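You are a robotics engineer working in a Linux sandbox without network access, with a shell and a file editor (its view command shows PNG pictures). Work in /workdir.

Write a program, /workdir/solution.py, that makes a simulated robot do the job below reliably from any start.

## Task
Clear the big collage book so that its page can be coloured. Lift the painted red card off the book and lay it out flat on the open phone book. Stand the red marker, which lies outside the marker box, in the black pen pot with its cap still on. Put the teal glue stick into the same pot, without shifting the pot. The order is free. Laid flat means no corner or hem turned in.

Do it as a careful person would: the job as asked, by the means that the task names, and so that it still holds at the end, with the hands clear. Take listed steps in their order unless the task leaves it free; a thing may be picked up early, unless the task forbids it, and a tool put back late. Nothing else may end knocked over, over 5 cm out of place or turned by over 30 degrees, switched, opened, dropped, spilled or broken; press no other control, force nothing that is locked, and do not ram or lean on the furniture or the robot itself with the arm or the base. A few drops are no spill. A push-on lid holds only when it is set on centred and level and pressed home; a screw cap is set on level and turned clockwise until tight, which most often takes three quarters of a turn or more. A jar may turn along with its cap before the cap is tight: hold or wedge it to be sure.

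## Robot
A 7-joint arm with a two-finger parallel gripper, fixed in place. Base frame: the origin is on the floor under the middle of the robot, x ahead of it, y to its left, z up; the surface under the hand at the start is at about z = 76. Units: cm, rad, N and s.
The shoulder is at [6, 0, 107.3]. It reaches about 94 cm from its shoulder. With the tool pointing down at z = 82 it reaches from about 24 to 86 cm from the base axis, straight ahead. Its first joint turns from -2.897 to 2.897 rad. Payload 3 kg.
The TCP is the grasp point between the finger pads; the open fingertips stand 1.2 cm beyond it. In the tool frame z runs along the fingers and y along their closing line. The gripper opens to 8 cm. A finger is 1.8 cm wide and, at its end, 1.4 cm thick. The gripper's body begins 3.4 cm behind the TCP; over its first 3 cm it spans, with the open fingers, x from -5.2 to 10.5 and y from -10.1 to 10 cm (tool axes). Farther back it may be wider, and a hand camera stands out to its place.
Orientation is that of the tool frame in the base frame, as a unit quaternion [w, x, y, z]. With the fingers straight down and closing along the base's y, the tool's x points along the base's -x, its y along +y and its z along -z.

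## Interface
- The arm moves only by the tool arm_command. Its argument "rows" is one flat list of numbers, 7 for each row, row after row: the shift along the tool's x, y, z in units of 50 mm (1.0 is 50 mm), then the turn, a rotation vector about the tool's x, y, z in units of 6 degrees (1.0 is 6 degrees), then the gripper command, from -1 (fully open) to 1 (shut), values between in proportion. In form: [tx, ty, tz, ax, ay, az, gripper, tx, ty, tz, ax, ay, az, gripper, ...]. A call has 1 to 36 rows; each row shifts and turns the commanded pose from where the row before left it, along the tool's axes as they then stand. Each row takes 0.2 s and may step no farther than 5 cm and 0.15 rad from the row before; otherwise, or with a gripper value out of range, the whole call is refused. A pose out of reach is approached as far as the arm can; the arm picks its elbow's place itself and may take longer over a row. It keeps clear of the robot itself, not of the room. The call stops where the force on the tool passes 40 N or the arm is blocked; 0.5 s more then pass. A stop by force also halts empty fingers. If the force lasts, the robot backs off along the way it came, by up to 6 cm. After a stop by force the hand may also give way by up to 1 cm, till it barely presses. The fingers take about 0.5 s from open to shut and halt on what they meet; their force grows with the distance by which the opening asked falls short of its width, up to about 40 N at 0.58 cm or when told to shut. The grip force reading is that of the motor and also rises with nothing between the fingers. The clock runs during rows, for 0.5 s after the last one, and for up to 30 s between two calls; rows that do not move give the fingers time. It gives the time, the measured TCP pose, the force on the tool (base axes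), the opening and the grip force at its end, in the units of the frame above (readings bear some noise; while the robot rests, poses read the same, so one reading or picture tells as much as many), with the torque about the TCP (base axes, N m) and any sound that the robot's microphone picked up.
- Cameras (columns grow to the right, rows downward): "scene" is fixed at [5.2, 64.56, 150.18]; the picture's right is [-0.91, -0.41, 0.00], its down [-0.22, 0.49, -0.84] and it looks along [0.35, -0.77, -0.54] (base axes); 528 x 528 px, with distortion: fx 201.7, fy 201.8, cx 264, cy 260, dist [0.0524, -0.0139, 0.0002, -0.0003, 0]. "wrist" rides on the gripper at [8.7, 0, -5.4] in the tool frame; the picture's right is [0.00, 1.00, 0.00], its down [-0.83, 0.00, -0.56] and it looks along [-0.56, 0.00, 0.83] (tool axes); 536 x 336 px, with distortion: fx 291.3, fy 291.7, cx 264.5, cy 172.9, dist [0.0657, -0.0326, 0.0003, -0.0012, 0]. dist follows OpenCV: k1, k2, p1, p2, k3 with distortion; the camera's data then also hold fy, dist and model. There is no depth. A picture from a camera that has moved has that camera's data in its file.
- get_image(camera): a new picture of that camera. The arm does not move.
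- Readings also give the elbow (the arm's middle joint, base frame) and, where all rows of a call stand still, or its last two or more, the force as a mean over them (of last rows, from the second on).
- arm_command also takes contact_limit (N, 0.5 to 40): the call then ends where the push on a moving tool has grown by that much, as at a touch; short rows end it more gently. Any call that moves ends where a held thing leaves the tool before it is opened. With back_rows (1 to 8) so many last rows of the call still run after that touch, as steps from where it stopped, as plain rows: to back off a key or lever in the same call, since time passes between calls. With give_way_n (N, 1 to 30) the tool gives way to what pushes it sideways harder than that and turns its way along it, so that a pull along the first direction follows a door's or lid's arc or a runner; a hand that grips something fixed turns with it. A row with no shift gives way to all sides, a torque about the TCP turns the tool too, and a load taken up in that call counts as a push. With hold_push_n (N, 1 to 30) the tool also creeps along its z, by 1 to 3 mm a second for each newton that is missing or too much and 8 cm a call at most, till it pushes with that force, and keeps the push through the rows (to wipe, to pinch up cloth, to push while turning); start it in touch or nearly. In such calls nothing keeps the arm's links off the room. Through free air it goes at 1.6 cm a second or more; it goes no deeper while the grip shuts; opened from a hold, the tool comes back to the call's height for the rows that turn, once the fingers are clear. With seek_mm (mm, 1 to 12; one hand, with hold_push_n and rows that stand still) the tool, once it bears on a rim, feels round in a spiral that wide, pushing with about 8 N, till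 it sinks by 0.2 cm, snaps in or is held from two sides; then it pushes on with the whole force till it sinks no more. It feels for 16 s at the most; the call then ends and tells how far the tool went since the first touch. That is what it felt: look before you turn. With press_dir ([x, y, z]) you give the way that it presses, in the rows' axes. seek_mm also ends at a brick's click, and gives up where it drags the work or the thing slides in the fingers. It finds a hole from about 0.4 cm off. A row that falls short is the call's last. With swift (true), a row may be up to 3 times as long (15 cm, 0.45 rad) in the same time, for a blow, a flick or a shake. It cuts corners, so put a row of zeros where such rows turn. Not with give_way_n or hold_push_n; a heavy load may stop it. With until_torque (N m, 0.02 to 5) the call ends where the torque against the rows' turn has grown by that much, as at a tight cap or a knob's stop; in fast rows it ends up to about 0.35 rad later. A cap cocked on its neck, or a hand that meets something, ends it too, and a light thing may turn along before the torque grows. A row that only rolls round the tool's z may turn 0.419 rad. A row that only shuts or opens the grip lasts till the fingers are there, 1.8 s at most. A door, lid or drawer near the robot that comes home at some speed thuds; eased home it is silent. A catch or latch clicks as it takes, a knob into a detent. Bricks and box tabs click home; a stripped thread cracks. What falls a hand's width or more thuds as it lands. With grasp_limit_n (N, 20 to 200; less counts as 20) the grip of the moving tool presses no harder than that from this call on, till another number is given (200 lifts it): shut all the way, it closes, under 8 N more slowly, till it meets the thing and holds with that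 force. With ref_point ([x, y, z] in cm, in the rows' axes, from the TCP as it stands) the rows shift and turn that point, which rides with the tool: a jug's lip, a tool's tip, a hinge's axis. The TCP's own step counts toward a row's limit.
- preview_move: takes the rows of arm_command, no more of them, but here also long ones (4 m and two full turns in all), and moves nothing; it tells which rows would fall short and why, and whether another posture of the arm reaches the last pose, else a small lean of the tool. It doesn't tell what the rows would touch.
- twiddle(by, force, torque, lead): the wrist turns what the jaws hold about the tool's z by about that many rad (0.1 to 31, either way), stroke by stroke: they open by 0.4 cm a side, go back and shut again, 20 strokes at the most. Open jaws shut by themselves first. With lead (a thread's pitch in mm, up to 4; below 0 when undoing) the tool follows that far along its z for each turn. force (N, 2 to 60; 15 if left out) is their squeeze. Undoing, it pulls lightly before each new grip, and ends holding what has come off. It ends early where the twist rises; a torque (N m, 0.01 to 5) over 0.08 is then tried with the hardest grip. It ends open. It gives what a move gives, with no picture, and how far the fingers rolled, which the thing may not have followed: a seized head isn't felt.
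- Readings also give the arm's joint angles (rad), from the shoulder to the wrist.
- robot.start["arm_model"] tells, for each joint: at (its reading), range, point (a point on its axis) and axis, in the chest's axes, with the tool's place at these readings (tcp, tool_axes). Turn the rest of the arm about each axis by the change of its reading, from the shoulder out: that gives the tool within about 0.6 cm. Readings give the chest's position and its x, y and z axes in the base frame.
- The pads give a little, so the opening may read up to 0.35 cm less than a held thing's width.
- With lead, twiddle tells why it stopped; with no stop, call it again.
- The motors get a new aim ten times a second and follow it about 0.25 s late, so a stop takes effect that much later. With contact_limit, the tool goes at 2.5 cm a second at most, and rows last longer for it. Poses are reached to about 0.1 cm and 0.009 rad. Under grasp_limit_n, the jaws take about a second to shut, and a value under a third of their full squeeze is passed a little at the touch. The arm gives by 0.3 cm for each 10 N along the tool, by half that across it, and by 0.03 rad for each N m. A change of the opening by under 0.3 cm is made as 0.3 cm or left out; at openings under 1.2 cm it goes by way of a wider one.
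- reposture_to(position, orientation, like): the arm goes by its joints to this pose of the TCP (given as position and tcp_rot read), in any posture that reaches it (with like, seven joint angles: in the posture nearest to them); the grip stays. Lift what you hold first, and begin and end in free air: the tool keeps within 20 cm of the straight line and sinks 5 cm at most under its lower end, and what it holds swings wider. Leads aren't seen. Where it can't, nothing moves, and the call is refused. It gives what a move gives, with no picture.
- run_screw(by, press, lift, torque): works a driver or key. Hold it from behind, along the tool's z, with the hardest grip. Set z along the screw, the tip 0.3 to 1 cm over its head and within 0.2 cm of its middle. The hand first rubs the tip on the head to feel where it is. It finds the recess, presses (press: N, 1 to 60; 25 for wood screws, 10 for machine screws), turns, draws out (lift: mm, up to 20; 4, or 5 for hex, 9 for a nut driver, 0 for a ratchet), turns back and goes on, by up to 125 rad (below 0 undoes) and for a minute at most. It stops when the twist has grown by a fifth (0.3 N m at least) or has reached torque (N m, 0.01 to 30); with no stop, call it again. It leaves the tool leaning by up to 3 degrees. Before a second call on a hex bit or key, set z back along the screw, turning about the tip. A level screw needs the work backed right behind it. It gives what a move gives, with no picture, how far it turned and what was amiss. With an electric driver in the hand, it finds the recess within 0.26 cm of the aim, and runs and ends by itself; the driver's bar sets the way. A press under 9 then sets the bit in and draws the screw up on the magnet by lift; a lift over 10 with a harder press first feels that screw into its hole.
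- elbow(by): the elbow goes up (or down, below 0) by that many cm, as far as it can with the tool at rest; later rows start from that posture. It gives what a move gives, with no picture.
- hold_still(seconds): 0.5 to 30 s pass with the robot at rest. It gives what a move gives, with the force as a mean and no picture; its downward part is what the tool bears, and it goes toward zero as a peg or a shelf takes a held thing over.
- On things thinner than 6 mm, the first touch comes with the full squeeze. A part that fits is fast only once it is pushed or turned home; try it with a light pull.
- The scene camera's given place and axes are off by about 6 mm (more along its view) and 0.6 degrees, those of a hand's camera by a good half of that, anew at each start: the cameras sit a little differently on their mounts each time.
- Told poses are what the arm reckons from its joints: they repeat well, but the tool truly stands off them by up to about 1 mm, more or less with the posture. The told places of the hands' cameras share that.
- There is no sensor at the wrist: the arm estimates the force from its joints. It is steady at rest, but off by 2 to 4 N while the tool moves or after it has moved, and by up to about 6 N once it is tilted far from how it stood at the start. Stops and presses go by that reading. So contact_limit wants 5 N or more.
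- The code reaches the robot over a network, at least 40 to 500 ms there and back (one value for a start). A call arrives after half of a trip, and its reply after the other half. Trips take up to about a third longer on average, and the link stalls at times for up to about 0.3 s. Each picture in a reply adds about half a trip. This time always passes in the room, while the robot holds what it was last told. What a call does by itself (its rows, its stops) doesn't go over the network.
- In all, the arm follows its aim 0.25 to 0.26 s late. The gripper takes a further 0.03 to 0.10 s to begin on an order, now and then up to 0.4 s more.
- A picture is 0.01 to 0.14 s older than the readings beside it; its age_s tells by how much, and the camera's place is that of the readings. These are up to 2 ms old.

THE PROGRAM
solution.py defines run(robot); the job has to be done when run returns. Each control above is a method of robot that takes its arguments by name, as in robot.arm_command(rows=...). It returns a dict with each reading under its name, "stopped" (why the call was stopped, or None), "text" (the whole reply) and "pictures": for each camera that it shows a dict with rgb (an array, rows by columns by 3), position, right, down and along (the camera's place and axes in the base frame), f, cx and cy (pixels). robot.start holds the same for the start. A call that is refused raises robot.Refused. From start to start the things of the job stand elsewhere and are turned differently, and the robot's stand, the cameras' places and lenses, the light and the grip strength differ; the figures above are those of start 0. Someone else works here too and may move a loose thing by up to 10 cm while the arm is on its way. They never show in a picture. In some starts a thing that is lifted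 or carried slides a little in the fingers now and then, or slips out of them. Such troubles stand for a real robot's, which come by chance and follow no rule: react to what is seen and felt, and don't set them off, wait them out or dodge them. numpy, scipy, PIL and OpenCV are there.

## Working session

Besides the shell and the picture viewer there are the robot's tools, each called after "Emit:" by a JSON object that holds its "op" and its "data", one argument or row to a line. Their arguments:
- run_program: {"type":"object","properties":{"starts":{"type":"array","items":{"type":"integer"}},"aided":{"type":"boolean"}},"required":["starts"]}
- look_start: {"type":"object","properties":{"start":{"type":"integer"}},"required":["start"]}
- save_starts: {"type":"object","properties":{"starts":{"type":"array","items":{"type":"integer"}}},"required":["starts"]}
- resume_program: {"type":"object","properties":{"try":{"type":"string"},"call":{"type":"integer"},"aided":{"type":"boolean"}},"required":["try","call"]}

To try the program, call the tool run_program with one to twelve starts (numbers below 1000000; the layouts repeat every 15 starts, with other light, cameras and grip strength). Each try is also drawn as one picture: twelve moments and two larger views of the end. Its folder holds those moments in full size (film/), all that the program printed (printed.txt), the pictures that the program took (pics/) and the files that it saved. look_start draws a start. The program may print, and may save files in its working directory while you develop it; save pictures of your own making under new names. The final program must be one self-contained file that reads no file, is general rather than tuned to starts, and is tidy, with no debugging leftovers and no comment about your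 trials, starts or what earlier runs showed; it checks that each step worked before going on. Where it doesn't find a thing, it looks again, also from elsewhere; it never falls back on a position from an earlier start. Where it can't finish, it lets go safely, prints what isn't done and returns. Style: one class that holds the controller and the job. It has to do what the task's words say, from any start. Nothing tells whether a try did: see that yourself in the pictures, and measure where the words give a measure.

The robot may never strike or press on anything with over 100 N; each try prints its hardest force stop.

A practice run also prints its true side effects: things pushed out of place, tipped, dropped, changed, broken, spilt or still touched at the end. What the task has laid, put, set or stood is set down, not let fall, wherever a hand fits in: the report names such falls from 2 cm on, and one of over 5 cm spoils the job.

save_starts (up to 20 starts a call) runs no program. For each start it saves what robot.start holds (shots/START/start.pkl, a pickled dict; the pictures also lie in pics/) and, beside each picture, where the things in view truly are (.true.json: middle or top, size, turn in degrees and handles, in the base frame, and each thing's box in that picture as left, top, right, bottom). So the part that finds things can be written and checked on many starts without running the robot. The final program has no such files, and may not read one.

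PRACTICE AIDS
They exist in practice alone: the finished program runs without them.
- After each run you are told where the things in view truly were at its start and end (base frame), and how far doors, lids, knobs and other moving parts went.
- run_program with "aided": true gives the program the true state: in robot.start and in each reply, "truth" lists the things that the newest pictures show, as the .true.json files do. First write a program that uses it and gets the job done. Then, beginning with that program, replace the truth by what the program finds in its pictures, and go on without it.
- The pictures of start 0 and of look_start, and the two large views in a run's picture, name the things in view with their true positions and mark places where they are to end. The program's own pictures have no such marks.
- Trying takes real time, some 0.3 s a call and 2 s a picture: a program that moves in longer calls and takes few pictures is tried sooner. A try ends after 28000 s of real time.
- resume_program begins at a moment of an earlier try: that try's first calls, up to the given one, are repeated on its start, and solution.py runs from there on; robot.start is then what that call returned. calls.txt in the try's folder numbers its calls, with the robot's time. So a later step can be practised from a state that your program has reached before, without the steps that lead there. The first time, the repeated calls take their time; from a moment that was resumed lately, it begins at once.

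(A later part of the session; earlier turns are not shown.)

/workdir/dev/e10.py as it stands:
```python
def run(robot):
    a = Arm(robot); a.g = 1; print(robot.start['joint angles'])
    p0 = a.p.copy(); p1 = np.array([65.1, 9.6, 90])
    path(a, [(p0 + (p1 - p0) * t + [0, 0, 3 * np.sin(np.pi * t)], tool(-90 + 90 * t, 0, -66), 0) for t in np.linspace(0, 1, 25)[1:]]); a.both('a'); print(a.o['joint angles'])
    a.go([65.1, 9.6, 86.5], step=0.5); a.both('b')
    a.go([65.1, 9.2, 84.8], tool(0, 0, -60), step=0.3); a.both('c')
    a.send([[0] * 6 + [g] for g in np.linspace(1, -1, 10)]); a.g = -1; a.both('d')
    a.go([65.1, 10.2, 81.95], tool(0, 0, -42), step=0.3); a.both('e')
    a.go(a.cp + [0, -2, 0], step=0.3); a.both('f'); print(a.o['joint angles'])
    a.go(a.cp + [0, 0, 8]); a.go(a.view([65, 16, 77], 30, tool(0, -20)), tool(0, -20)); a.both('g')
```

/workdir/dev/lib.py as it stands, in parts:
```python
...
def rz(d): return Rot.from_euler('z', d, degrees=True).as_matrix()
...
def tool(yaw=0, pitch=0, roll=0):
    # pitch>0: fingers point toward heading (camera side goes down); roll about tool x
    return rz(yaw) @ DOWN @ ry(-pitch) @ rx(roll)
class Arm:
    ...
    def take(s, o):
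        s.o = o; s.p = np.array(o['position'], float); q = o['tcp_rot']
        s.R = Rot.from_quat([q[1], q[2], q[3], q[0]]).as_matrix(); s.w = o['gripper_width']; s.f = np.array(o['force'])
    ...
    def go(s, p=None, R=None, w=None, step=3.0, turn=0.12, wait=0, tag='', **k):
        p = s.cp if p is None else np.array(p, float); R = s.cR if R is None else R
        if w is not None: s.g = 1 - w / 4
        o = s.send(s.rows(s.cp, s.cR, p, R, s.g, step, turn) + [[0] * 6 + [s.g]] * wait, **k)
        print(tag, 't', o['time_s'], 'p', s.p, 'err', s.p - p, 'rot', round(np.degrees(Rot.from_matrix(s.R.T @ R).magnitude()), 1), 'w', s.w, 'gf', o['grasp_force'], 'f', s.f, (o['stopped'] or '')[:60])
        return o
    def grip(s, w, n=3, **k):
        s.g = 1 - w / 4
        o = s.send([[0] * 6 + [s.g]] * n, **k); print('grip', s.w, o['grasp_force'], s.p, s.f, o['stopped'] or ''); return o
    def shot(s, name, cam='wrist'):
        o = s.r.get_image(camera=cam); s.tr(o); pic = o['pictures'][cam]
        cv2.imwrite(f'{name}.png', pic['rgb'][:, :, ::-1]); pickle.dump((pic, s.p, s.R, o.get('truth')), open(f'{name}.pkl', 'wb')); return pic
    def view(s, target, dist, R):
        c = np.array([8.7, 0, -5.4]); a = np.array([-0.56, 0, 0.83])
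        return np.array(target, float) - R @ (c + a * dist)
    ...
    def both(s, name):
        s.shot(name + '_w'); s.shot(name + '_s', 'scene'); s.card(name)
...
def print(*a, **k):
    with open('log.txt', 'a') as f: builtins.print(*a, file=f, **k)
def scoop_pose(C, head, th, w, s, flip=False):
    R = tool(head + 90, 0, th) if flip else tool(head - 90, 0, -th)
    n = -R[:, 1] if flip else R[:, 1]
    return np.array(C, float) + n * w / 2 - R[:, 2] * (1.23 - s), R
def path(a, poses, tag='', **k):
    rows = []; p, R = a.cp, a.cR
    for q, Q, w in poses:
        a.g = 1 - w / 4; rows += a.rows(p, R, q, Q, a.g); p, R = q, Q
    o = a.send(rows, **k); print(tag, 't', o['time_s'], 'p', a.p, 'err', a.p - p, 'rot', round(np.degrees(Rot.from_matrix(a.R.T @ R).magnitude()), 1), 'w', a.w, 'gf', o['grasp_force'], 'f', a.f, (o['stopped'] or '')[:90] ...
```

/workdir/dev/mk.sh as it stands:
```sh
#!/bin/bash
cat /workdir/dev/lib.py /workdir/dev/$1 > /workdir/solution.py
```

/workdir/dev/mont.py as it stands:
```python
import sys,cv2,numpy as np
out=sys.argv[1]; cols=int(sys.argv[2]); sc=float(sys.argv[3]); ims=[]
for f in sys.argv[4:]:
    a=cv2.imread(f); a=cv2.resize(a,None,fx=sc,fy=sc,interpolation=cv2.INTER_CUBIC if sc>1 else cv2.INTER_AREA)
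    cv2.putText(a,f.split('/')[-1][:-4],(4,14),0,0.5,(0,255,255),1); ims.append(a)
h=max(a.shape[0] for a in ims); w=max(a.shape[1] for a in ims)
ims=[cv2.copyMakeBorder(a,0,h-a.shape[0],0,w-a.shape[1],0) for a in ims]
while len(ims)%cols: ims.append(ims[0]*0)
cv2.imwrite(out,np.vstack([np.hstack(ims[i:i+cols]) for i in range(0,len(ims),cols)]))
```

View /workdir/dev/m.png

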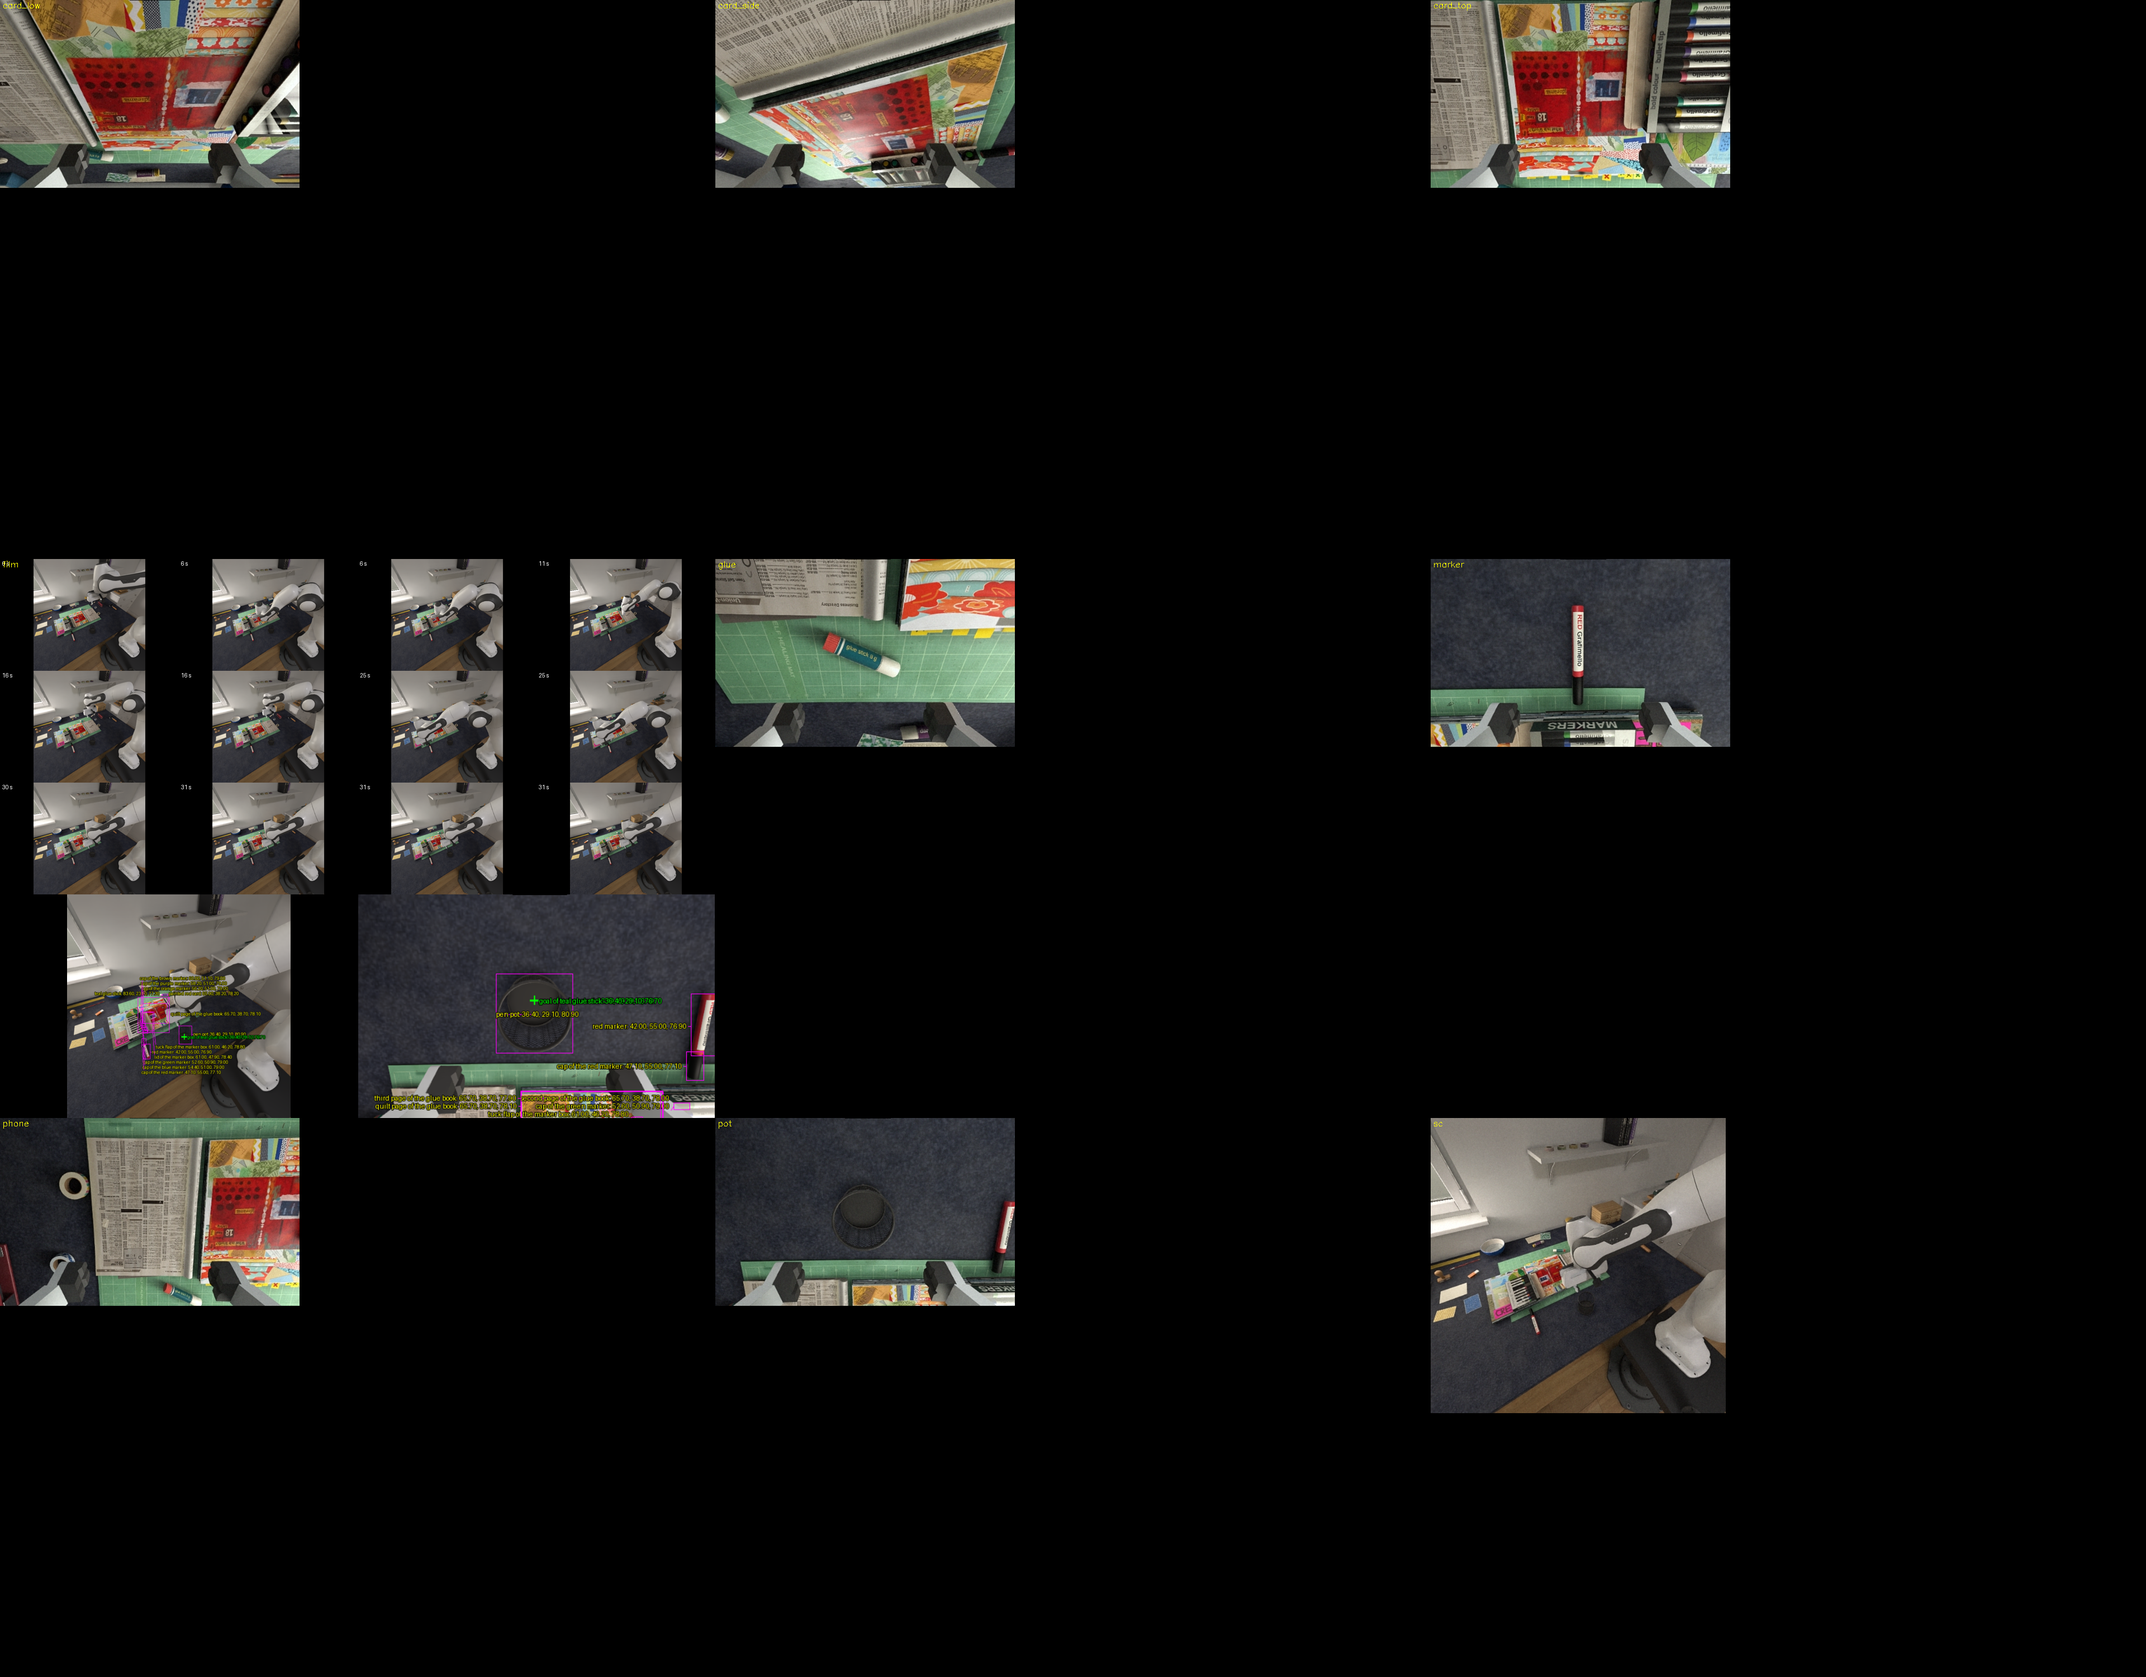

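```bash
cd /workdir; python3 - <<'E'
import pickle
s=pickle.load(open('shots/0/start.pkl','rb')); print(s['arm_model']); print([k for k in s]); print(s['text'][:1500])
p=pickle.load(open('runs/003_start1/glue.pkl','rb'))
for t in p[3]: print({k:v for k,v in t.items() if k not in('box','own_corners')})
E
cat > dev/e12.py <<'E'
def quat(R):
    q = Rot.from_matrix(R).as_quat(); return [float(x) for x in (q[3], *q[:3])]
def rep(a, p, R, like=None):
    k = {} if like is None else dict(like=like)
    o = a.r.reposture_to(position=[float(x) for x in p], orientation=quat(R), **k); a.take(o); a.cp, a.cR = a.p.copy(), a.R.copy(); print('rep', o['time_s'], a.p, o['joint angles'], o['stopped'])
def st(a, *names):
    for n in names: print('   ', {k: v for k, v in a.truth.get(n, {}).items() if k not in ('box',)})
def stick(a, C, head, al, foot, be, pot, rh, z, name, w):
    u = rz(head)[:, 0]; R = tool(head + 180, -al)
    p = np.array(C, float); 
    rep(a, p + [0, 0, 14] , R)
    a.go(p + [0, 0, 3], R, w=w); a.shot(name + '0_w'); a.go(p + [0, 0, 1.2], R); a.go(p + [0, 0, -0.3], R, step=0.1, contact_limit=5)
    a.go(a.p + [0, 0, 0.15], R); a.grip(0); a.shot(name + '1_w')
    F = R.T @ (p + u * foot - a.p)
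    a.go(a.p + [0, 0, 20], R, step=1.5); a.shot(name + '2_w'); st(a, name)
    R = tool(rh, be); d = R @ F; print('foot', d)
    top = np.array([pot[0] - d[0] * 0.25, pot[1] - d[1] * 0.25, z])
    rep(a, top + [0, 0, 14], R); a.shot(name + '3_w'); st(a, name)
    a.go(top + [0, 0, 2] , R, step=1); a.go(top, R, step=0.3, contact_limit=5); a.shot(name + '4_w'); st(a, name)
    a.grip(2.8); a.shot(name + '5_w'); a.go(a.p - R[:, 2] * 5, step=1); a.go(a.p + [0, 0, 8])
    R = tool(rh, -30); a.go(a.view([*pot[:2], 85], 17, R), R); a.shot(name + '6_w'); st(a, name, 'pen pot')
def run(robot):
    a = Arm(robot); pot = a.truth['pen pot']['centre']
    u = rz(63)[:, 0]
    stick(a, np.array([83.6, 23.8, 77.3]) - 2.2 * u, 63, 38, 6.5, 32, pot, 0, 84.6, 'teal glue stick', 4)
    stick(a, [43.5, 55, 76.9], 183, 25, 8.0, 45, pot, 90, 85.6, 'red marker', 3.5)
E
dev/mk.sh e12.py
```

```text
{'at': [0.11327, -0.5695, 0.00227, 2.5885, 0.0014, 1.12207, 0.11519], 'range': [[-2.86234, 2.86234], [-1.72788, 1.72788], [-2.86234, 2.86234], [0.10472, 3.03687], [-2.86234, 2.86234], [-0.57596, 3.12414], [-3.64774, 2.07694]], 'point': [[6.0, 0.0, 0.0], [6.0, 0.0, 0.0], [-10.93, -1.93, 26.61], [-4.03, -1.12, 31.06], [33.9, 3.26, 21.85], [33.9, 3.26, 21.85], [42.65, 4.27, 11.16]], 'axis': [[0.0, 0.0, 1.0], [-0.1131, 0.9936, 0.0], [-0.5357, -0.061, 0.8422], [-0.115, 0.9934, -0.0013], [0.8953, 0.1031, -0.4334], [-0.1145, 0.9934, -0.0001], [0.0005, 0.0, -1.0]], 'slides': [False, False, False, False, False, False, False], 'tcp': [42.65, 4.27, 1.16], 'tool_axes': [[-1.0, 0.0005, -0.0005], [0.0005, 1.0, 0.0], [0.0005, 0.0, -1.0]]}
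['stopped', 'text', 'time_s', 'position', 'tcp_rot', 'force', 'wrist_torque', 'gripper_width', 'grasp_force', 'joint angles', 'elbow', 'chest position', 'chest axes', 'pictures', 'arm_model']
time_s: 0.0
position: [42.65, 4.26, 108.45]
tcp_rot: [0.0, 0.0, 1.0, 0.0]
force: [0.0, 0.0, 0.0]
wrist_torque: [0.0, 0.0, 0.0]
gripper_width: 8.0
grasp_force: 0.1
joint angles: [0.113, -0.569, 0.002, 2.588, 0.002, 1.122, 0.115]
elbow: [-4.0, -1.11, 138.39]
chest position: [-0.01, 0.0, 107.3]
chest axes: [[1.0, 0.0, 0.0], [0.0, 1.0, 0.0], [0.0, 0.0, 1.0]]
{'name': 'painted red card', 'centre': [65.0, 38.2, 78.2], 'corners': [[72.2, 28.3, 78.1], [72.0, 48.2, 78.1], [57.9, 48.1, 78.1], [58.0, 28.1, 78.1]], 'top_z': 78.4, 'lies_open': 1.0}
{'name': 'open phone book', 'top': [65.1, 14.6, 77.0], 'size': [17.6, 26.0], 'yaw': -90.0}
{'name': 'red marker', 'centre': [42.0, 55.0, 76.9], 'size': [1.5, 1.5, 12.9], 'yaw': -87.0, 'tilt': 89, 'foot_top_z': [75.8, 78.1]}
{'name': 'teal glue stick', 'centre': [83.6, 23.8, 77.3], 'size': [2.0, 2.0, 6.2], 'yaw': 153.0, 'tilt': 90, 'foot_top_z': [76.1, 78.4]}
{'name': 'pen pot', 'centre': [36.4, 29.1, 80.9], 'size': [8.0, 8.0, 9.8], 'yaw': -146.0, 'tilt': 0, 'foot_top_z': [76.0, 85.8]}
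{'name': 'knob of the teal glue stick', 'centre': [81.9, 20.5, 77.3], 'handles': [[81.9, 20.5, 77.3]], 'moves': 'turns', 'axis': [0.46, 0.89, 0.0], 'pivot': [81.6, 20.0, 77.3], 'now': 180.0, 'shut_open': [0.0, 720.0]}
{'name': 'cap of the teal glue stick', 'centre': [85.1, 26.8, 77.3], 'size': [2.0, 2.0, 2.4], 'yaw': 153.0, 'tilt': 90, 'foot_top_z': [76.1, 78.4]}
{'name': 'green cutting mat', 'centre': [69.8, 35.0, 76.1], 'size': [59.9, 45.2, 0.3], 'yaw': -90.0, 'tilt': 0, 'foot_top_z': [76.0, 76.3]}
{'name': 'cap of the plum glue stick', 'centre': [99.1, 31.4, 77.0], 'size': [2.0, 2.0, 2.4], 'yaw': 10.0, 'tilt': 90, 'foot_top_z': [75.8, 78.1]}
{'name': 'old phone book', 'centre': [65.5, 15.5, 77.0], 'size': [20.8, 28.9, 1.4], 'yaw': -90.0, 'tilt': 0, 'foot_top_z': [76.3, 77.7]}
{'name': 'top page of the phone book', 'centre': [65.1, 14.6, 77.0], 'corners': [[78.8, 5.1, 77.0], [79.1, 23.7, 77.0], [51.4, 24.0, 77.0], [51.1, 5.4, 77.0]], 'top_z': 77.1, 'lies_open': 1.0}
{'name': 'plum glue stick', 'centre': [98.6, 34.7, 77.0], 'size': [2.0, 2.0, 6.2], 'yaw': 10.0, 'tilt': 90, 'foot_top_z': [75.8, 78.1]}
{'name': 'quilt page of the glue book', 'centre': [65.7, 38.7, 78.1], 'handles': [[66.0, 28.0, 78.1]], 'moves': 'turns', 'axis': [-1.0, -0.02, 0.0], 'pivot': [65.4, 50.3, 78.1], 'now': -0.0, 'shut_open': [0.0, 180.0]}
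{'name': 'second page of the glue book', 'centre': [65.7, 38.7, 78.0], 'handles': [[66.0, 28.0, 78.0]], 'moves': 'turns', 'axis': [-1.0, -0.02, 0.0], 'pivot': [65.4, 50.3, 78.1], 'now': -0.0, 'shut_open': [0.0, 180.0]}
{'name': 'third page of the glue book', 'centre': [65.7, 38.7, 77.9], 'handles': [[66.0, 28.0, 77.9]], 'moves': 'turns', 'axis': [-1.0, -0.02, 0.0], 'pivot': [65.4, 50.3, 78.1], 'now': -0.0, 'shut_open': [0.0, 180.0]}
{'name': 'big glue book', 'centre': [66.3, 38.7, 77.1], 'size': [23.6, 29.9, 1.5], 'yaw': -90.0, 'tilt': 0, 'foot_top_z': [76.3, 77.8]}
```

Emit:
{"op": "run_program", "data": {
  "starts": [1],
  "aided": true
}}

```text
start 1: the program ran to its end; ended at 77 s after 42 calls; force stops 0; side effects: none; picture: runs/015_start1/film.png
truly, at the start (base frame, cm): painted red card middle [65.0, 38.2, 78.2], its own corners [[57.9, 48.1, 78.1], [58.0, 28.1, 78.1], [72.2, 28.3, 78.1], [72.0, 48.2, 78.1]], 100% lying open; open phone book top [65.1, 14.6, 77.0], turned -90.0 degrees; red marker middle [42.0, 55.0, 76.9], turned -87.0 degrees; teal glue stick middle [83.6, 23.8, 77.3], turned 153.0 degrees; pen pot middle [36.4, 29.1, 80.9], turned -146.0 degrees
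truly, at the end (base frame, cm): painted red card middle [65.0, 38.2, 78.2], its own corners [[57.9, 48.1, 78.1], [58.0, 28.1, 78.1], [72.2, 28.3, 78.1], [72.0, 48.2, 78.1]], 100% lying open; red marker middle [35.4, 30.1, 82.3], turned 9.0 degrees; pot top [36.2, 29.6, 76.4], turned -143.0 degrees; teal glue stick middle [36.8, 30.5, 80.9], turned -11.0 degrees; pen pot middle [36.2, 29.6, 80.9], turned -143.0 degrees; cap of the red marker middle [35.6, 32.8, 86.7], turned 9.0 degrees; knob of the teal glue stick middle [38.2, 31.2, 84.3], turned to 180.0 degrees (shut 0.0, open 720.0); cap of the green marker middle [52.6, 50.9, 79.0], turned -179.0 degrees; cap of the blue marker middle [54.4, 51.0, 79.0], turned 0.0 degrees; cap of the orange marker middle [56.2, 51.0, 79.0], turned 1.0 degrees; cap of the purple marker middle [58.2, 51.0, 79.0], turned -179.0 degrees; tuck flap of the marker box middle [61.0, 46.2, 78.8], turned to 94.0 degrees (shut 0.0, open 90.0); lid of the marker box middle [61.0, 47.9, 78.4], turned to 74.0 degrees (shut 0.0, open 180.0); green marker middle [52.5, 56.0, 78.9], turned -179.0 degrees; cap of the brown marker middle [60.0, 51.1, 79.0], turned 0.0 degrees; blue marker middle [54.3, 56.1, 79.0], turned 0.0 degrees
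truly, parts that move: knob of the teal glue stick turns from 0 (shut) to 720 (open) degrees: 180 at the start, 180 to 180 on the way, 180 at the end; knob of the plum glue stick turns from 0 (shut) to 720 (open) degrees: 180 at the start, 180 to 180 on the way, 180 at the end; quilt page of the glue book turns from 0 (shut) to 180 (open) degrees: -0 at the start, -0 to -0 on the way, -0 at the end; second page of the glue book turns from 0 (shut) to 180 (open) degrees: -0 at the start, -0 to -0 on the way, -0 at the end; third page of the glue book turns from 0 (shut) to 180 (open) degrees: -0 at the start, -0 to -0 on the way, -0 at the end; tuck flap of the marker box turns from 0 (shut) to 90 (open) degrees: 94 at the start, 94 to 94 on the way, 94 at the end; lid of the marker box turns from 0 (shut) to 180 (open) degrees: 74 at the start, 74 to 74 on the way, 74 at the end
```

```bash
cd /workdir; d=$(ls -dt runs/*/|head -1); cut -c1-190 $d/log.txt | sed 's/ err \[[^]]*\] rot 0\.[0-9]*//'; python3 dev/mont.py dev/m.png 4 0.8 $d/teal*[0-6]_w.png $d/red*_w.png
```

```text
rep 2.8 [82.65 21.82 91.33] [0.422, 0.831, -0.288, 1.375, 1.096, 0.78, 1.557] None
 t 4.5 p [82.56 21.86 80.28] w 3.99 gf 0.1 f [ 0.7 -1.   0.5] 
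 t 6.0 p [82.53 21.91 78.52] w 3.99 gf 0.0 f [-0.2  0.7  1.1] 
 t 9.0 p [82.51 21.88 77.77] w 3.99 gf 0.1 f [-0.7 -0.8  2.6] stopped in row 10: the force on the tool changed by as much 
 t 10.0 p [82.5  21.89 77.88] w 3.99 gf 0.0 f [-1.1 -1.5  2.4] 
grip 1.87 30.5 [82.52 21.89 77.92] [-1.2 -1.3  1.2] 
 t 15.8 p [82.43 21.9  97.94] w 1.87 gf 29.7 f [ 1.  -0.5 -0.1] 
    {'name': 'teal glue stick', 'centre': [83.4, 23.9, 97.3], 'size': [2.0, 2.0, 6.2], 'yaw': 156.0, 'tilt': 91, 'foot_top_z': [96.1, 98.5]}
foot [-1.64  0.1  -6.31]
rep 20.2 [36.77 29.06 98.61] [0.225, -0.431, 0.609, 2.82, -0.515, 0.339, 1.293] None
    {'name': 'teal glue stick', 'centre': [36.7, 29.1, 96.4], 'size': [2.0, 2.0, 6.2], 'yaw': -14.0, 'tilt': 161, 'foot_top_z': [93.2, 99.7]}
 t 24.2 p [36.81 29.07 86.49] w 1.87 gf 30.4 f [-1.6 -0.1  0.5] 
 t 26.8 p [36.88 29.14 84.66] w 1.87 gf 30.3 f [-1.  -1.1  1.5] stopped in row 7: the force on the tool changed by as much a
    {'name': 'teal glue stick', 'centre': [36.8, 29.2, 82.4], 'size': [2.0, 2.0, 6.2], 'yaw': -14.0, 'tilt': 161, 'foot_top_z': [79.1, 85.7]}
grip 2.39 0.1 [36.89 29.16 84.88] [-0.4 -1.1  8.2] 
 t 35.9 p [34.24 29.07 89.07] w 2.86 gf 0.0 f [-2.  -1.8  0.3] 
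 t 37.4 p [34.17 28.9  96.97] w 2.86 gf 0.0 f [-1.8 -0.9  0. ] 
 t 40.2 p [39.98 29.01 92.95] w 2.86 gf 0.1 f [-0.3 -0.9 -1.3] 
    {'name': 'teal glue stick', 'centre': [36.9, 29.2, 80.9], 'size': [2.0, 2.0, 6.2], 'yaw': -12.0, 'tilt': 155, 'foot_top_z': [77.6, 84.1]}
    {'name': 'pen pot', 'centre': [35.9, 29.1, 80.9], 'size': [8.0, 8.0, 9.8], 'yaw': -145.0, 'tilt': 0, 'foot_top_z': [76.0, 85.8]}
rep 43.0 [43.47 55.05 90.87] [0.808, 0.714, 0.103, 1.419, 0.262, 1.314, 0.738] None
 t 44.7 p [43.52 55.01 80.  ] w 3.46 gf 0.1 f [ 0.   0.3 -2.5] 
 t 46.2 p [43.47 54.93 78.2 ] w 3.46 gf 0.1 f [-0.2 -0.2 -1.6] 
 t 49.2 p [43.51 54.92 77.42] w 3.46 gf 0.1 f [-1.1  0.4 -1.4] stopped in row 11: the force on the tool changed by as much 
 t 50.4 p [43.51 54.92 77.57] w 3.46 gf 0.2 f [-1.3 -0.4 -2.8] 
grip 1.39 29.6 [43.51 54.93 77.57] [-1.3 -0.5 -2.8] 
 t 56.1 p [43.59 54.94 97.5 ] w 1.39 gf 29.9 f [-0.2 -0.4 -3. ] 
    {'name': 'red marker', 'centre': [42.0, 54.9, 96.9], 'size': [1.5, 1.5, 12.9], 'yaw': -85.0, 'tilt': 89, 'foot_top_z': [95.8, 98.0]}
foot [-0.07 -2.11 -7.75]
rep 61.6 [36.47 29.63 99.63] [0.557, -0.361, 0.103, 2.765, 1.33, 0.648, -1.997] None
    {'name': 'red marker', 'centre': [36.4, 29.8, 98.0], 'size': [1.5, 1.5, 12.9], 'yaw': 69.0, 'tilt': 19, 'foot_top_z': [91.6, 104.4]}
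 t 65.6 p [36.46 29.68 87.65] w 1.39 gf 29.8 f [-0.4  1.5 -0.9] 
 t 67.8 p [36.45 29.68 86.16] w 1.39 gf 29.1 f [0.5 0.6 0.3] stopped in row 7: the force on the tool changed by as much a
    {'name': 'red marker', 'centre': [36.4, 29.9, 84.5], 'size': [1.5, 1.5, 12.9], 'yaw': 69.0, 'tilt': 19, 'foot_top_z': [78.1, 91.0]}
grip 2.79 0.0 [36.45 29.68 86.16] [0.6 0.9 0.2] 
 t 72.2 p [36.39 26.14 89.65] w 2.79 gf 0.0 f [-1.3  0.5 -1.1] 
 t 73.7 p [36.34 26.05 97.66] w 2.79 gf 0.1 f [-0.2  0.9  1.4] 
 t 76.7 p [36.33 32.72 92.94] w 2.79 gf 0.0 f [-1.6 -0.4 -1.5] 
    {'name': 'red marker', 'centre': [35.4, 30.1, 82.3], 'size': [1.5, 1.5, 12.9], 'yaw': 9.0, 'tilt': 31, 'foot_top_z': [76.3, 88.3]}
    {'name': 'pen pot', 'centre': [36.2, 29.6, 80.9], 'size': [8.0, 8.0, 9.8], 'yaw': -143.0, 'tilt': 0, 'foot_top_z': [76.0, 85.8]}
```

View /workdir/dev/m.png

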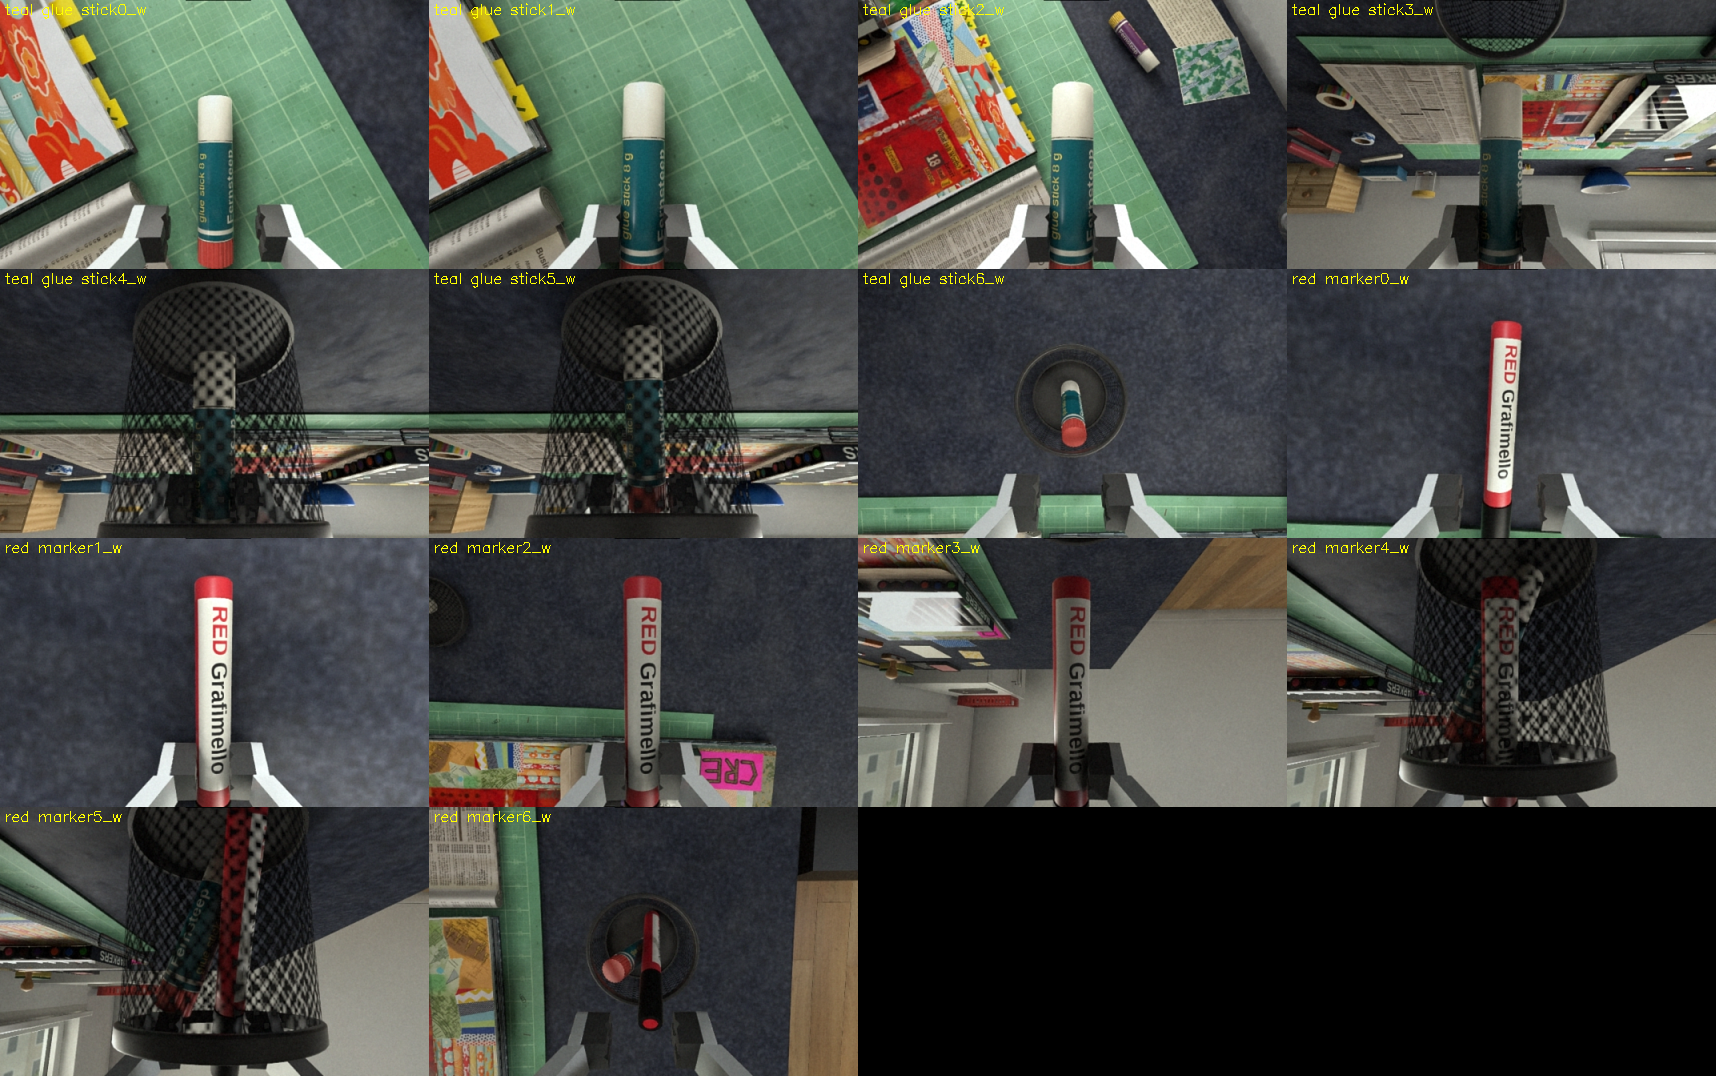

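```bash
cd /workdir; cat > dev/fo.py <<'E'
import pickle,cv2,numpy as np
pic,p,R,_=pickle.load(open('runs/015_start1/red marker0_w.pkl','rb'))
def proj(pic,P):
    M=np.array([pic['right'],pic['down'],pic['along']]); c=(P-np.array(pic['position']))@M.T
    x,y=c[...,0]/c[...,2],c[...,1]/c[...,2]; r=x*x+y*y; k1,k2,p1,p2,k3=pic['dist']; s=1+k1*r+k2*r*r
    return np.stack([pic['f']*(x*s+2*p1*x*y+p2*(r+2*x*x))+pic['cx'],pic['fy']*(y*s+p1*(r+2*y*y)+2*p2*x*y)+pic['cy']],-1)
Y,Z=np.meshgrid(np.arange(-6,6,.015),np.arange(2,-4,-.015))
P=p+np.stack([0*Y+1.0,Y,Z],-1)@R.T; uv=proj(pic,P).astype(np.float32)
im=cv2.remap(pic['rgb'][:,:,::-1],uv[...,0],uv[...,1],cv2.INTER_CUBIC)
for y in range(-6,7): cv2.line(im,(int((y+6)/.015),0),(int((y+6)/.015),400),(0,255,255),1); cv2.putText(im,str(y),(int((y+6)/.015)+2,12),0,.4,(0,255,255))
for z in range(-4,3): cv2.line(im,(0,int((2-z)/.015)),(800,int((2-z)/.015)),(0,255,255),1); cv2.putText(im,str(z),(2,int((2-z)/.015)+12),0,.4,(0,255,255))
pic,p,R,_=pickle.load(open('runs/015_start1/teal glue stick6_w.pkl','rb')); out=[]
for z in (85.8,76.4):
    X,Y=np.meshgrid(np.arange(-5,5,.025)+35.9,np.arange(5,-5,-.025)+29.1); uv=proj(pic,np.stack([X,Y,0*X+z],-1)).astype(np.float32)
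    a=cv2.remap(pic['rgb'][:,:,::-1],uv[...,0],uv[...,1],cv2.INTER_CUBIC); a=np.clip(a*2.5,0,255).astype(np.uint8)
    for r in (3,4):
        for t in range(0,360,10): cv2.circle(a,(int(200+r*40*np.cos(np.radians(t))),int(200+r*40*np.sin(np.radians(t)))),1,(0,255,255),-1)
    out.append(a)
cv2.imwrite('dev/m.png',np.vstack([im,np.hstack(out)]))
E
python3 dev/fo.py
```

```text
(no output)
```

View /workdir/dev/m.png

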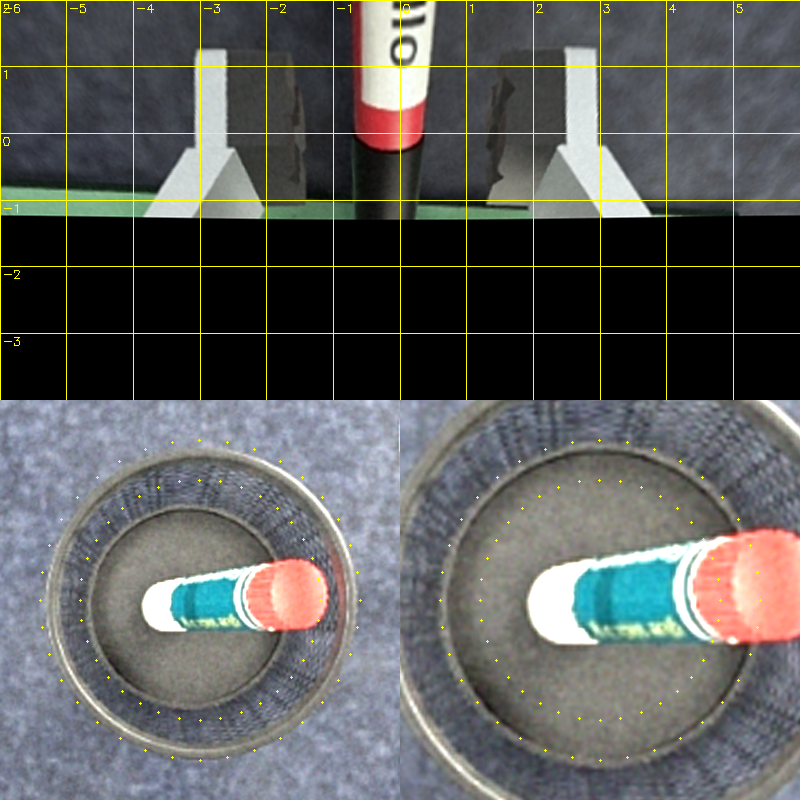

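```bash
cd /workdir; cat >> dev/lib.py <<'E'
def quat(R):
    q = Rot.from_matrix(R).as_quat(); return [float(x) for x in (q[3], *q[:3])]
def rep(a, p, R, like=None):
    k = {} if like is None else dict(like=like)
    o = a.r.reposture_to(position=[float(x) for x in p], orientation=quat(R), **k); a.take(o); a.cp, a.cR = a.p.copy(), a.R.copy(); print('rep', o['time_s'], a.p, o['joint angles'], o['stopped'])
E
cat > dev/e13.py <<'E'
def run(robot):
    a = Arm(robot); a.g = -1; off = 3.5; flip = False
    E = np.array([47.8, 35 + off, 77.95]); s = 0.8; w = 8; th = 51
    a.go(a.p + [0, 0, 5])
    p, R = scoop_pose(E + [-1.2, 0, 14], 0, th, w, s, flip); rep(a, p, R, [0.95, 0.4, -0.15, 2.3, -2.1, 0.85, 1.23 if flip else -1.9])
    p, R = scoop_pose(E + [-1.2, 0, 2], 0, th, w, s, flip); a.go(p, R, step=2)
    p, R = scoop_pose(E + [-1.2, 0, 0], 0, th, w, s, flip); a.go(p, R, step=0.4)
    E[0] += 0.2
    p, R = scoop_pose(E, 0, th, w, s, flip); a.go(p, R, step=0.3); a.both('a'); print(a.o['joint angles'])
    def arc(phi): return E + [14.2 - 14.2 * np.cos(np.radians(phi)), 0, 14.2 * np.sin(np.radians(phi))]
    path(a, [(*scoop_pose(arc(f), 0, th + f * 1.5, w, s, flip), w) for f in np.linspace(0, 10, 9)[1:]]); a.both('b')
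    a.grip(0); a.both('c')
    a.go(a.p + [0, 0, 10], step=0.7); a.both('d'); print(a.o['joint angles'])
    C0 = a.p + a.R[:, 2] * 0.43; C1 = np.array([65.1 + off, 14.6 - 7.1 + 14.2 * np.cos(np.radians(41)), C0[2]])
    path(a, [(*scoop_pose(C0 + (C1 - C0) * t, -90 * t, 66 - 6 * t, 0, s, flip), 0) for t in np.linspace(0, 1, 30)[1:]]); a.both('e'); print(a.o['joint angles'])
    F = np.array([65.1 + off, 7.5, 77.1])
    def arc2(phi): return F + [0, 14.2 * np.cos(np.radians(phi)), 14.2 * np.sin(np.radians(phi))]
    a.go(*scoop_pose(arc2(41) + [0, 0, 0.3], -90, 60, 0, s, flip), step=0.5); a.both('f')
    path(a, [(a.cp, a.cR, ww) for ww in np.linspace(0, 8, 9)[1:]]); a.both('g')
    path(a, [(*scoop_pose(arc2(f), -90, 40 + (f - 9.5) * 20 / 14.5, 8, s, flip), 8) for f in np.linspace(24, 9.5, 12)]); a.both('h'); print(a.o['joint angles'])
    a.go(a.cp + [0, 2.5, 0], step=0.25); a.both('i')
    a.go(a.cp + [0, 0, 10]); R = tool(0, -25); a.go(a.view([65, 16, 77], 28, R), R); a.both('j')
E
dev/mk.sh e13.py
```

```text
(no output)
```

Emit:
{"op": "resume_program", "data": {
  "try": "runs/009_start10",
  "call": 22,
  "aided": true
}}

```text
start 10: the program ran to its end; ended at 77 s after 35 calls; force stops 0; side effects: none; picture: runs/016_start10/film.png
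truly, at the start (base frame, cm): painted red card middle [65.0, 38.2, 78.2], its own corners [[57.9, 48.1, 78.1], [58.0, 28.1, 78.1], [72.2, 28.3, 78.1], [72.0, 48.2, 78.1]], 100% lying open; open phone book top [65.1, 14.6, 77.0], turned -90.0 degrees; red marker middle [42.0, 55.0, 76.9], turned -87.0 degrees; pot top [35.3, 18.2, 76.4], turned 5.0 degrees; teal glue stick middle [83.6, 23.8, 77.3], turned 153.0 degrees; pen pot middle [35.3, 18.2, 80.9], turned 5.0 degrees; cap of the green marker middle [52.6, 50.9, 79.0], turned -179.0 degrees; cap of the blue marker middle [54.4, 51.0, 79.0], turned 0.0 degrees; cap of the orange marker middle [56.2, 51.0, 79.0], turned 1.0 degrees; tuck flap of the marker box middle [61.0, 46.2, 78.8], turned to 94.0 degrees (shut 0.0, open 90.0); cap of the purple marker middle [58.2, 51.0, 79.0], turned -179.0 degrees; cap of the brown marker middle [60.0, 51.1, 79.0], turned 0.0 degrees; cap of the red marker middle [47.1, 55.0, 77.1], turned -87.0 degrees; lid of the marker box middle [61.0, 47.9, 78.4], turned to 74.0 degrees (shut 0.0, open 180.0); green marker middle [52.5, 56.0, 78.9], turned -179.0 degrees; cap of the pink marker middle [61.8, 51.1, 79.0], turned 1.0 degrees
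truly, at the end (base frame, cm): painted red card middle [64.8, 14.1, 77.1], its own corners [[75.2, 20.5, 77.0], [55.3, 21.8, 77.0], [54.3, 7.7, 77.0], [74.3, 6.3, 77.0]], 100% lying open; open phone book top [65.1, 14.6, 77.0], turned -90.0 degrees; red marker middle [42.0, 55.0, 76.9], turned -87.0 degrees; pot top [35.3, 18.2, 76.4], turned 5.0 degrees; teal glue stick middle [83.6, 23.8, 77.3], turned 153.0 degrees; pen pot middle [35.3, 18.2, 80.9], turned 5.0 degrees; top page of the phone book middle [65.1, 14.6, 77.0], its own corners [[51.4, 24.0, 77.0], [51.1, 5.4, 77.0], [78.8, 5.1, 77.0], [79.1, 23.7, 77.0]], 100% lying open; old phone book middle [65.5, 15.5, 77.0], turned -90.0 degrees; striped paper tape middle [59.5, 2.3, 76.7], turned -90.0 degrees; knob of the teal glue stick middle [81.9, 20.5, 77.3], turned to 180.0 degrees (shut 0.0, open 720.0); green cutting mat middle [69.8, 35.0, 76.1], turned -90.0 degrees; blue paper tape middle [76.0, -2.0, 76.7], turned -90.0 degrees; quilt page of the glue book middle [65.6, 38.6, 78.1], turned to -0.0 degrees (shut 0.0, open 180.0); second page of the glue book middle [65.6, 38.6, 78.0], turned to -0.0 degrees (shut 0.0, open 180.0); cap of the teal glue stick middle [85.1, 26.8, 77.3], turned 153.0 degrees; third page of the glue book middle [65.6, 38.6, 77.9], turned to -0.0 degrees (shut 0.0, open 180.0)
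truly, parts that move: tuck flap of the marker box turns from 0 (shut) to 90 (open) degrees: 94 at the start, 94 to 94 on the way, 94 at the end; lid of the marker box turns from 0 (shut) to 180 (open) degrees: 74 at the start, 74 to 74.1 on the way, 74.1 at the end; quilt page of the glue book turns from 0 (shut) to 180 (open) degrees: -0 at the start, -0 to -0 on the way, -0 at the end; second page of the glue book turns from 0 (shut) to 180 (open) degrees: -0 at the start, -0 to -0 on the way, -0 at the end; third page of the glue book turns from 0 (shut) to 180 (open) degrees: -0 at the start, -0 to -0 on the way, -0 at the end; knob of the teal glue stick turns from 0 (shut) to 720 (open) degrees: 180 at the start, 180 to 180 on the way, 180 at the end
```

```bash
cd /workdir; d=$(ls -dt runs/*/|head -1); cut -c1-190 $d/log.txt | sed 's/ err \[[^]]*\] rot 0\.[0-9]*//'; python3 dev/mont.py dev/m.png 4 0.8 $d/?_w.png
```

```text
 t 33.1 p [49.95 33.95 99.9 ] w 8.0 gf 0.0 f [-2.  -0.6 -2. ] 
rep 38.1 [48.79 38.48 95.36] [0.894, 0.154, -0.089, 2.313, -1.607, 0.583, -2.506] None
 t 40.1 p [48.78 38.48 83.29] w 8.0 gf 0.0 f [-2.7  0.9 -0.4] 
 t 41.6 p [48.77 38.53 81.31] w 8.0 gf 0.1 f [-2.4  1.3  0.2] 
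 t 43.2 p [50.21 38.5  81.3 ] w 8.0 gf 0.1 f [-2.9  0.8 -0.5] 
   card a [54.9, 34.9, 78.2] [[47.9, 45.0, 78.0], [47.8, 25.0, 77.9], [62.0, 24.9, 78.0], [62.1, 44.9, 78.1]] top 78.4 open 1.0
[0.908, 0.513, -0.113, 2.166, -1.906, 0.588, -2.119]
 t 45.5 p [49.44 38.56 84.25] w 8.0 gf 0.1 f [-1.9  1.6 -2.2] 
   card b [55.2, 34.8, 79.2] [[48.3, 44.9, 80.2], [47.9, 25.0, 79.3], [62.0, 24.7, 77.9], [62.3, 44.7, 78.1]] top 80.5 open 1.0
grip 0.16 26.4 [49.45 38.55 84.25] [-1.5  1.6 -1.9] 
   card c [56.2, 34.7, 81.0] [[50.0, 44.9, 83.7], [49.0, 25.0, 83.2], [62.2, 24.5, 77.9], [63.0, 44.4, 78.1]] top 84.1 open 0.96
 t 50.9 p [49.45 38.44 94.23] w 0.16 gf 25.9 f [-2.8  1.4 -3.2] 
   card d [55.5, 34.7, 89.9] [[50.2, 44.8, 94.1], [48.8, 25.0, 93.2], [59.9, 24.6, 84.4], [62.0, 44.4, 86.3]] top 94.1 open 0.84
[0.997, 0.218, -0.119, 2.328, -1.911, 0.826, -2.175]
 t 57.4 p [68.58 18.61 94.26] w 0.16 gf 26.2 f [-3.5  0.   0.6] 
   card e [64.8, 13.0, 89.3] [[75.0, 17.9, 93.9], [55.1, 19.4, 93.4], [54.7, 9.0, 83.7], [74.5, 6.9, 85.1]] top 94.1 open 0.79
[0.703, 0.817, -0.239, 1.34, -0.705, 1.607, -2.45]
 t 61.1 p [68.62 18.53 87.  ] w 0.16 gf 26.4 f [-2.1  0.3  0.5] 
   card f [64.8, 12.9, 82.2] [[75.0, 17.9, 86.6], [55.1, 19.2, 86.2], [54.6, 8.4, 77.0], [74.5, 6.9, 77.8]] top 86.8 open 0.81
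 t 63.9 p [68.62 18.52 87.01] w 8.0 gf 0.1 f [-2.2 -0.1  0.5] 
   card g [64.8, 13.6, 80.0] [[75.2, 19.5, 82.9], [55.3, 21.0, 82.3], [54.4, 7.9, 77.0], [74.4, 6.6, 77.0]] top 83.2 open 0.96
 t 67.0 p [68.65 18.72 82.41] w 8.0 gf 0.1 f [-2.   0.6 -0.1] 
   card h [64.8, 14.1, 77.1] [[75.2, 20.5, 77.0], [55.3, 21.8, 77.0], [54.3, 7.7, 77.0], [74.3, 6.3, 77.0]] top 77.3 open 1.0
[0.539, 0.834, -0.119, 1.496, -0.571, 1.21, -2.386]
 t 69.7 p [68.63 21.23 82.41] w 8.0 gf 0.1 f [-1.2 -2.1 -2. ] 
   card i [64.8, 14.1, 77.1] [[75.2, 20.5, 77.0], [55.3, 21.8, 77.0], [54.3, 7.7, 77.0], [74.3, 6.3, 77.0]] top 77.3 open 1.0
 t 71.3 p [68.62 21.16 92.47] w 8.0 gf 0.1 f [-2.7  1.5 -0.5] 
 t 76.9 p [66.28 16.02 96.18] w 8.0 gf 0.0 f [-1.7 -0.5 -0.2] 
   card j [64.8, 14.1, 77.1] [[75.2, 20.5, 77.0], [55.3, 21.8, 77.0], [54.3, 7.7, 77.0], [74.3, 6.3, 77.0]] top 77.3 open 1.0
```

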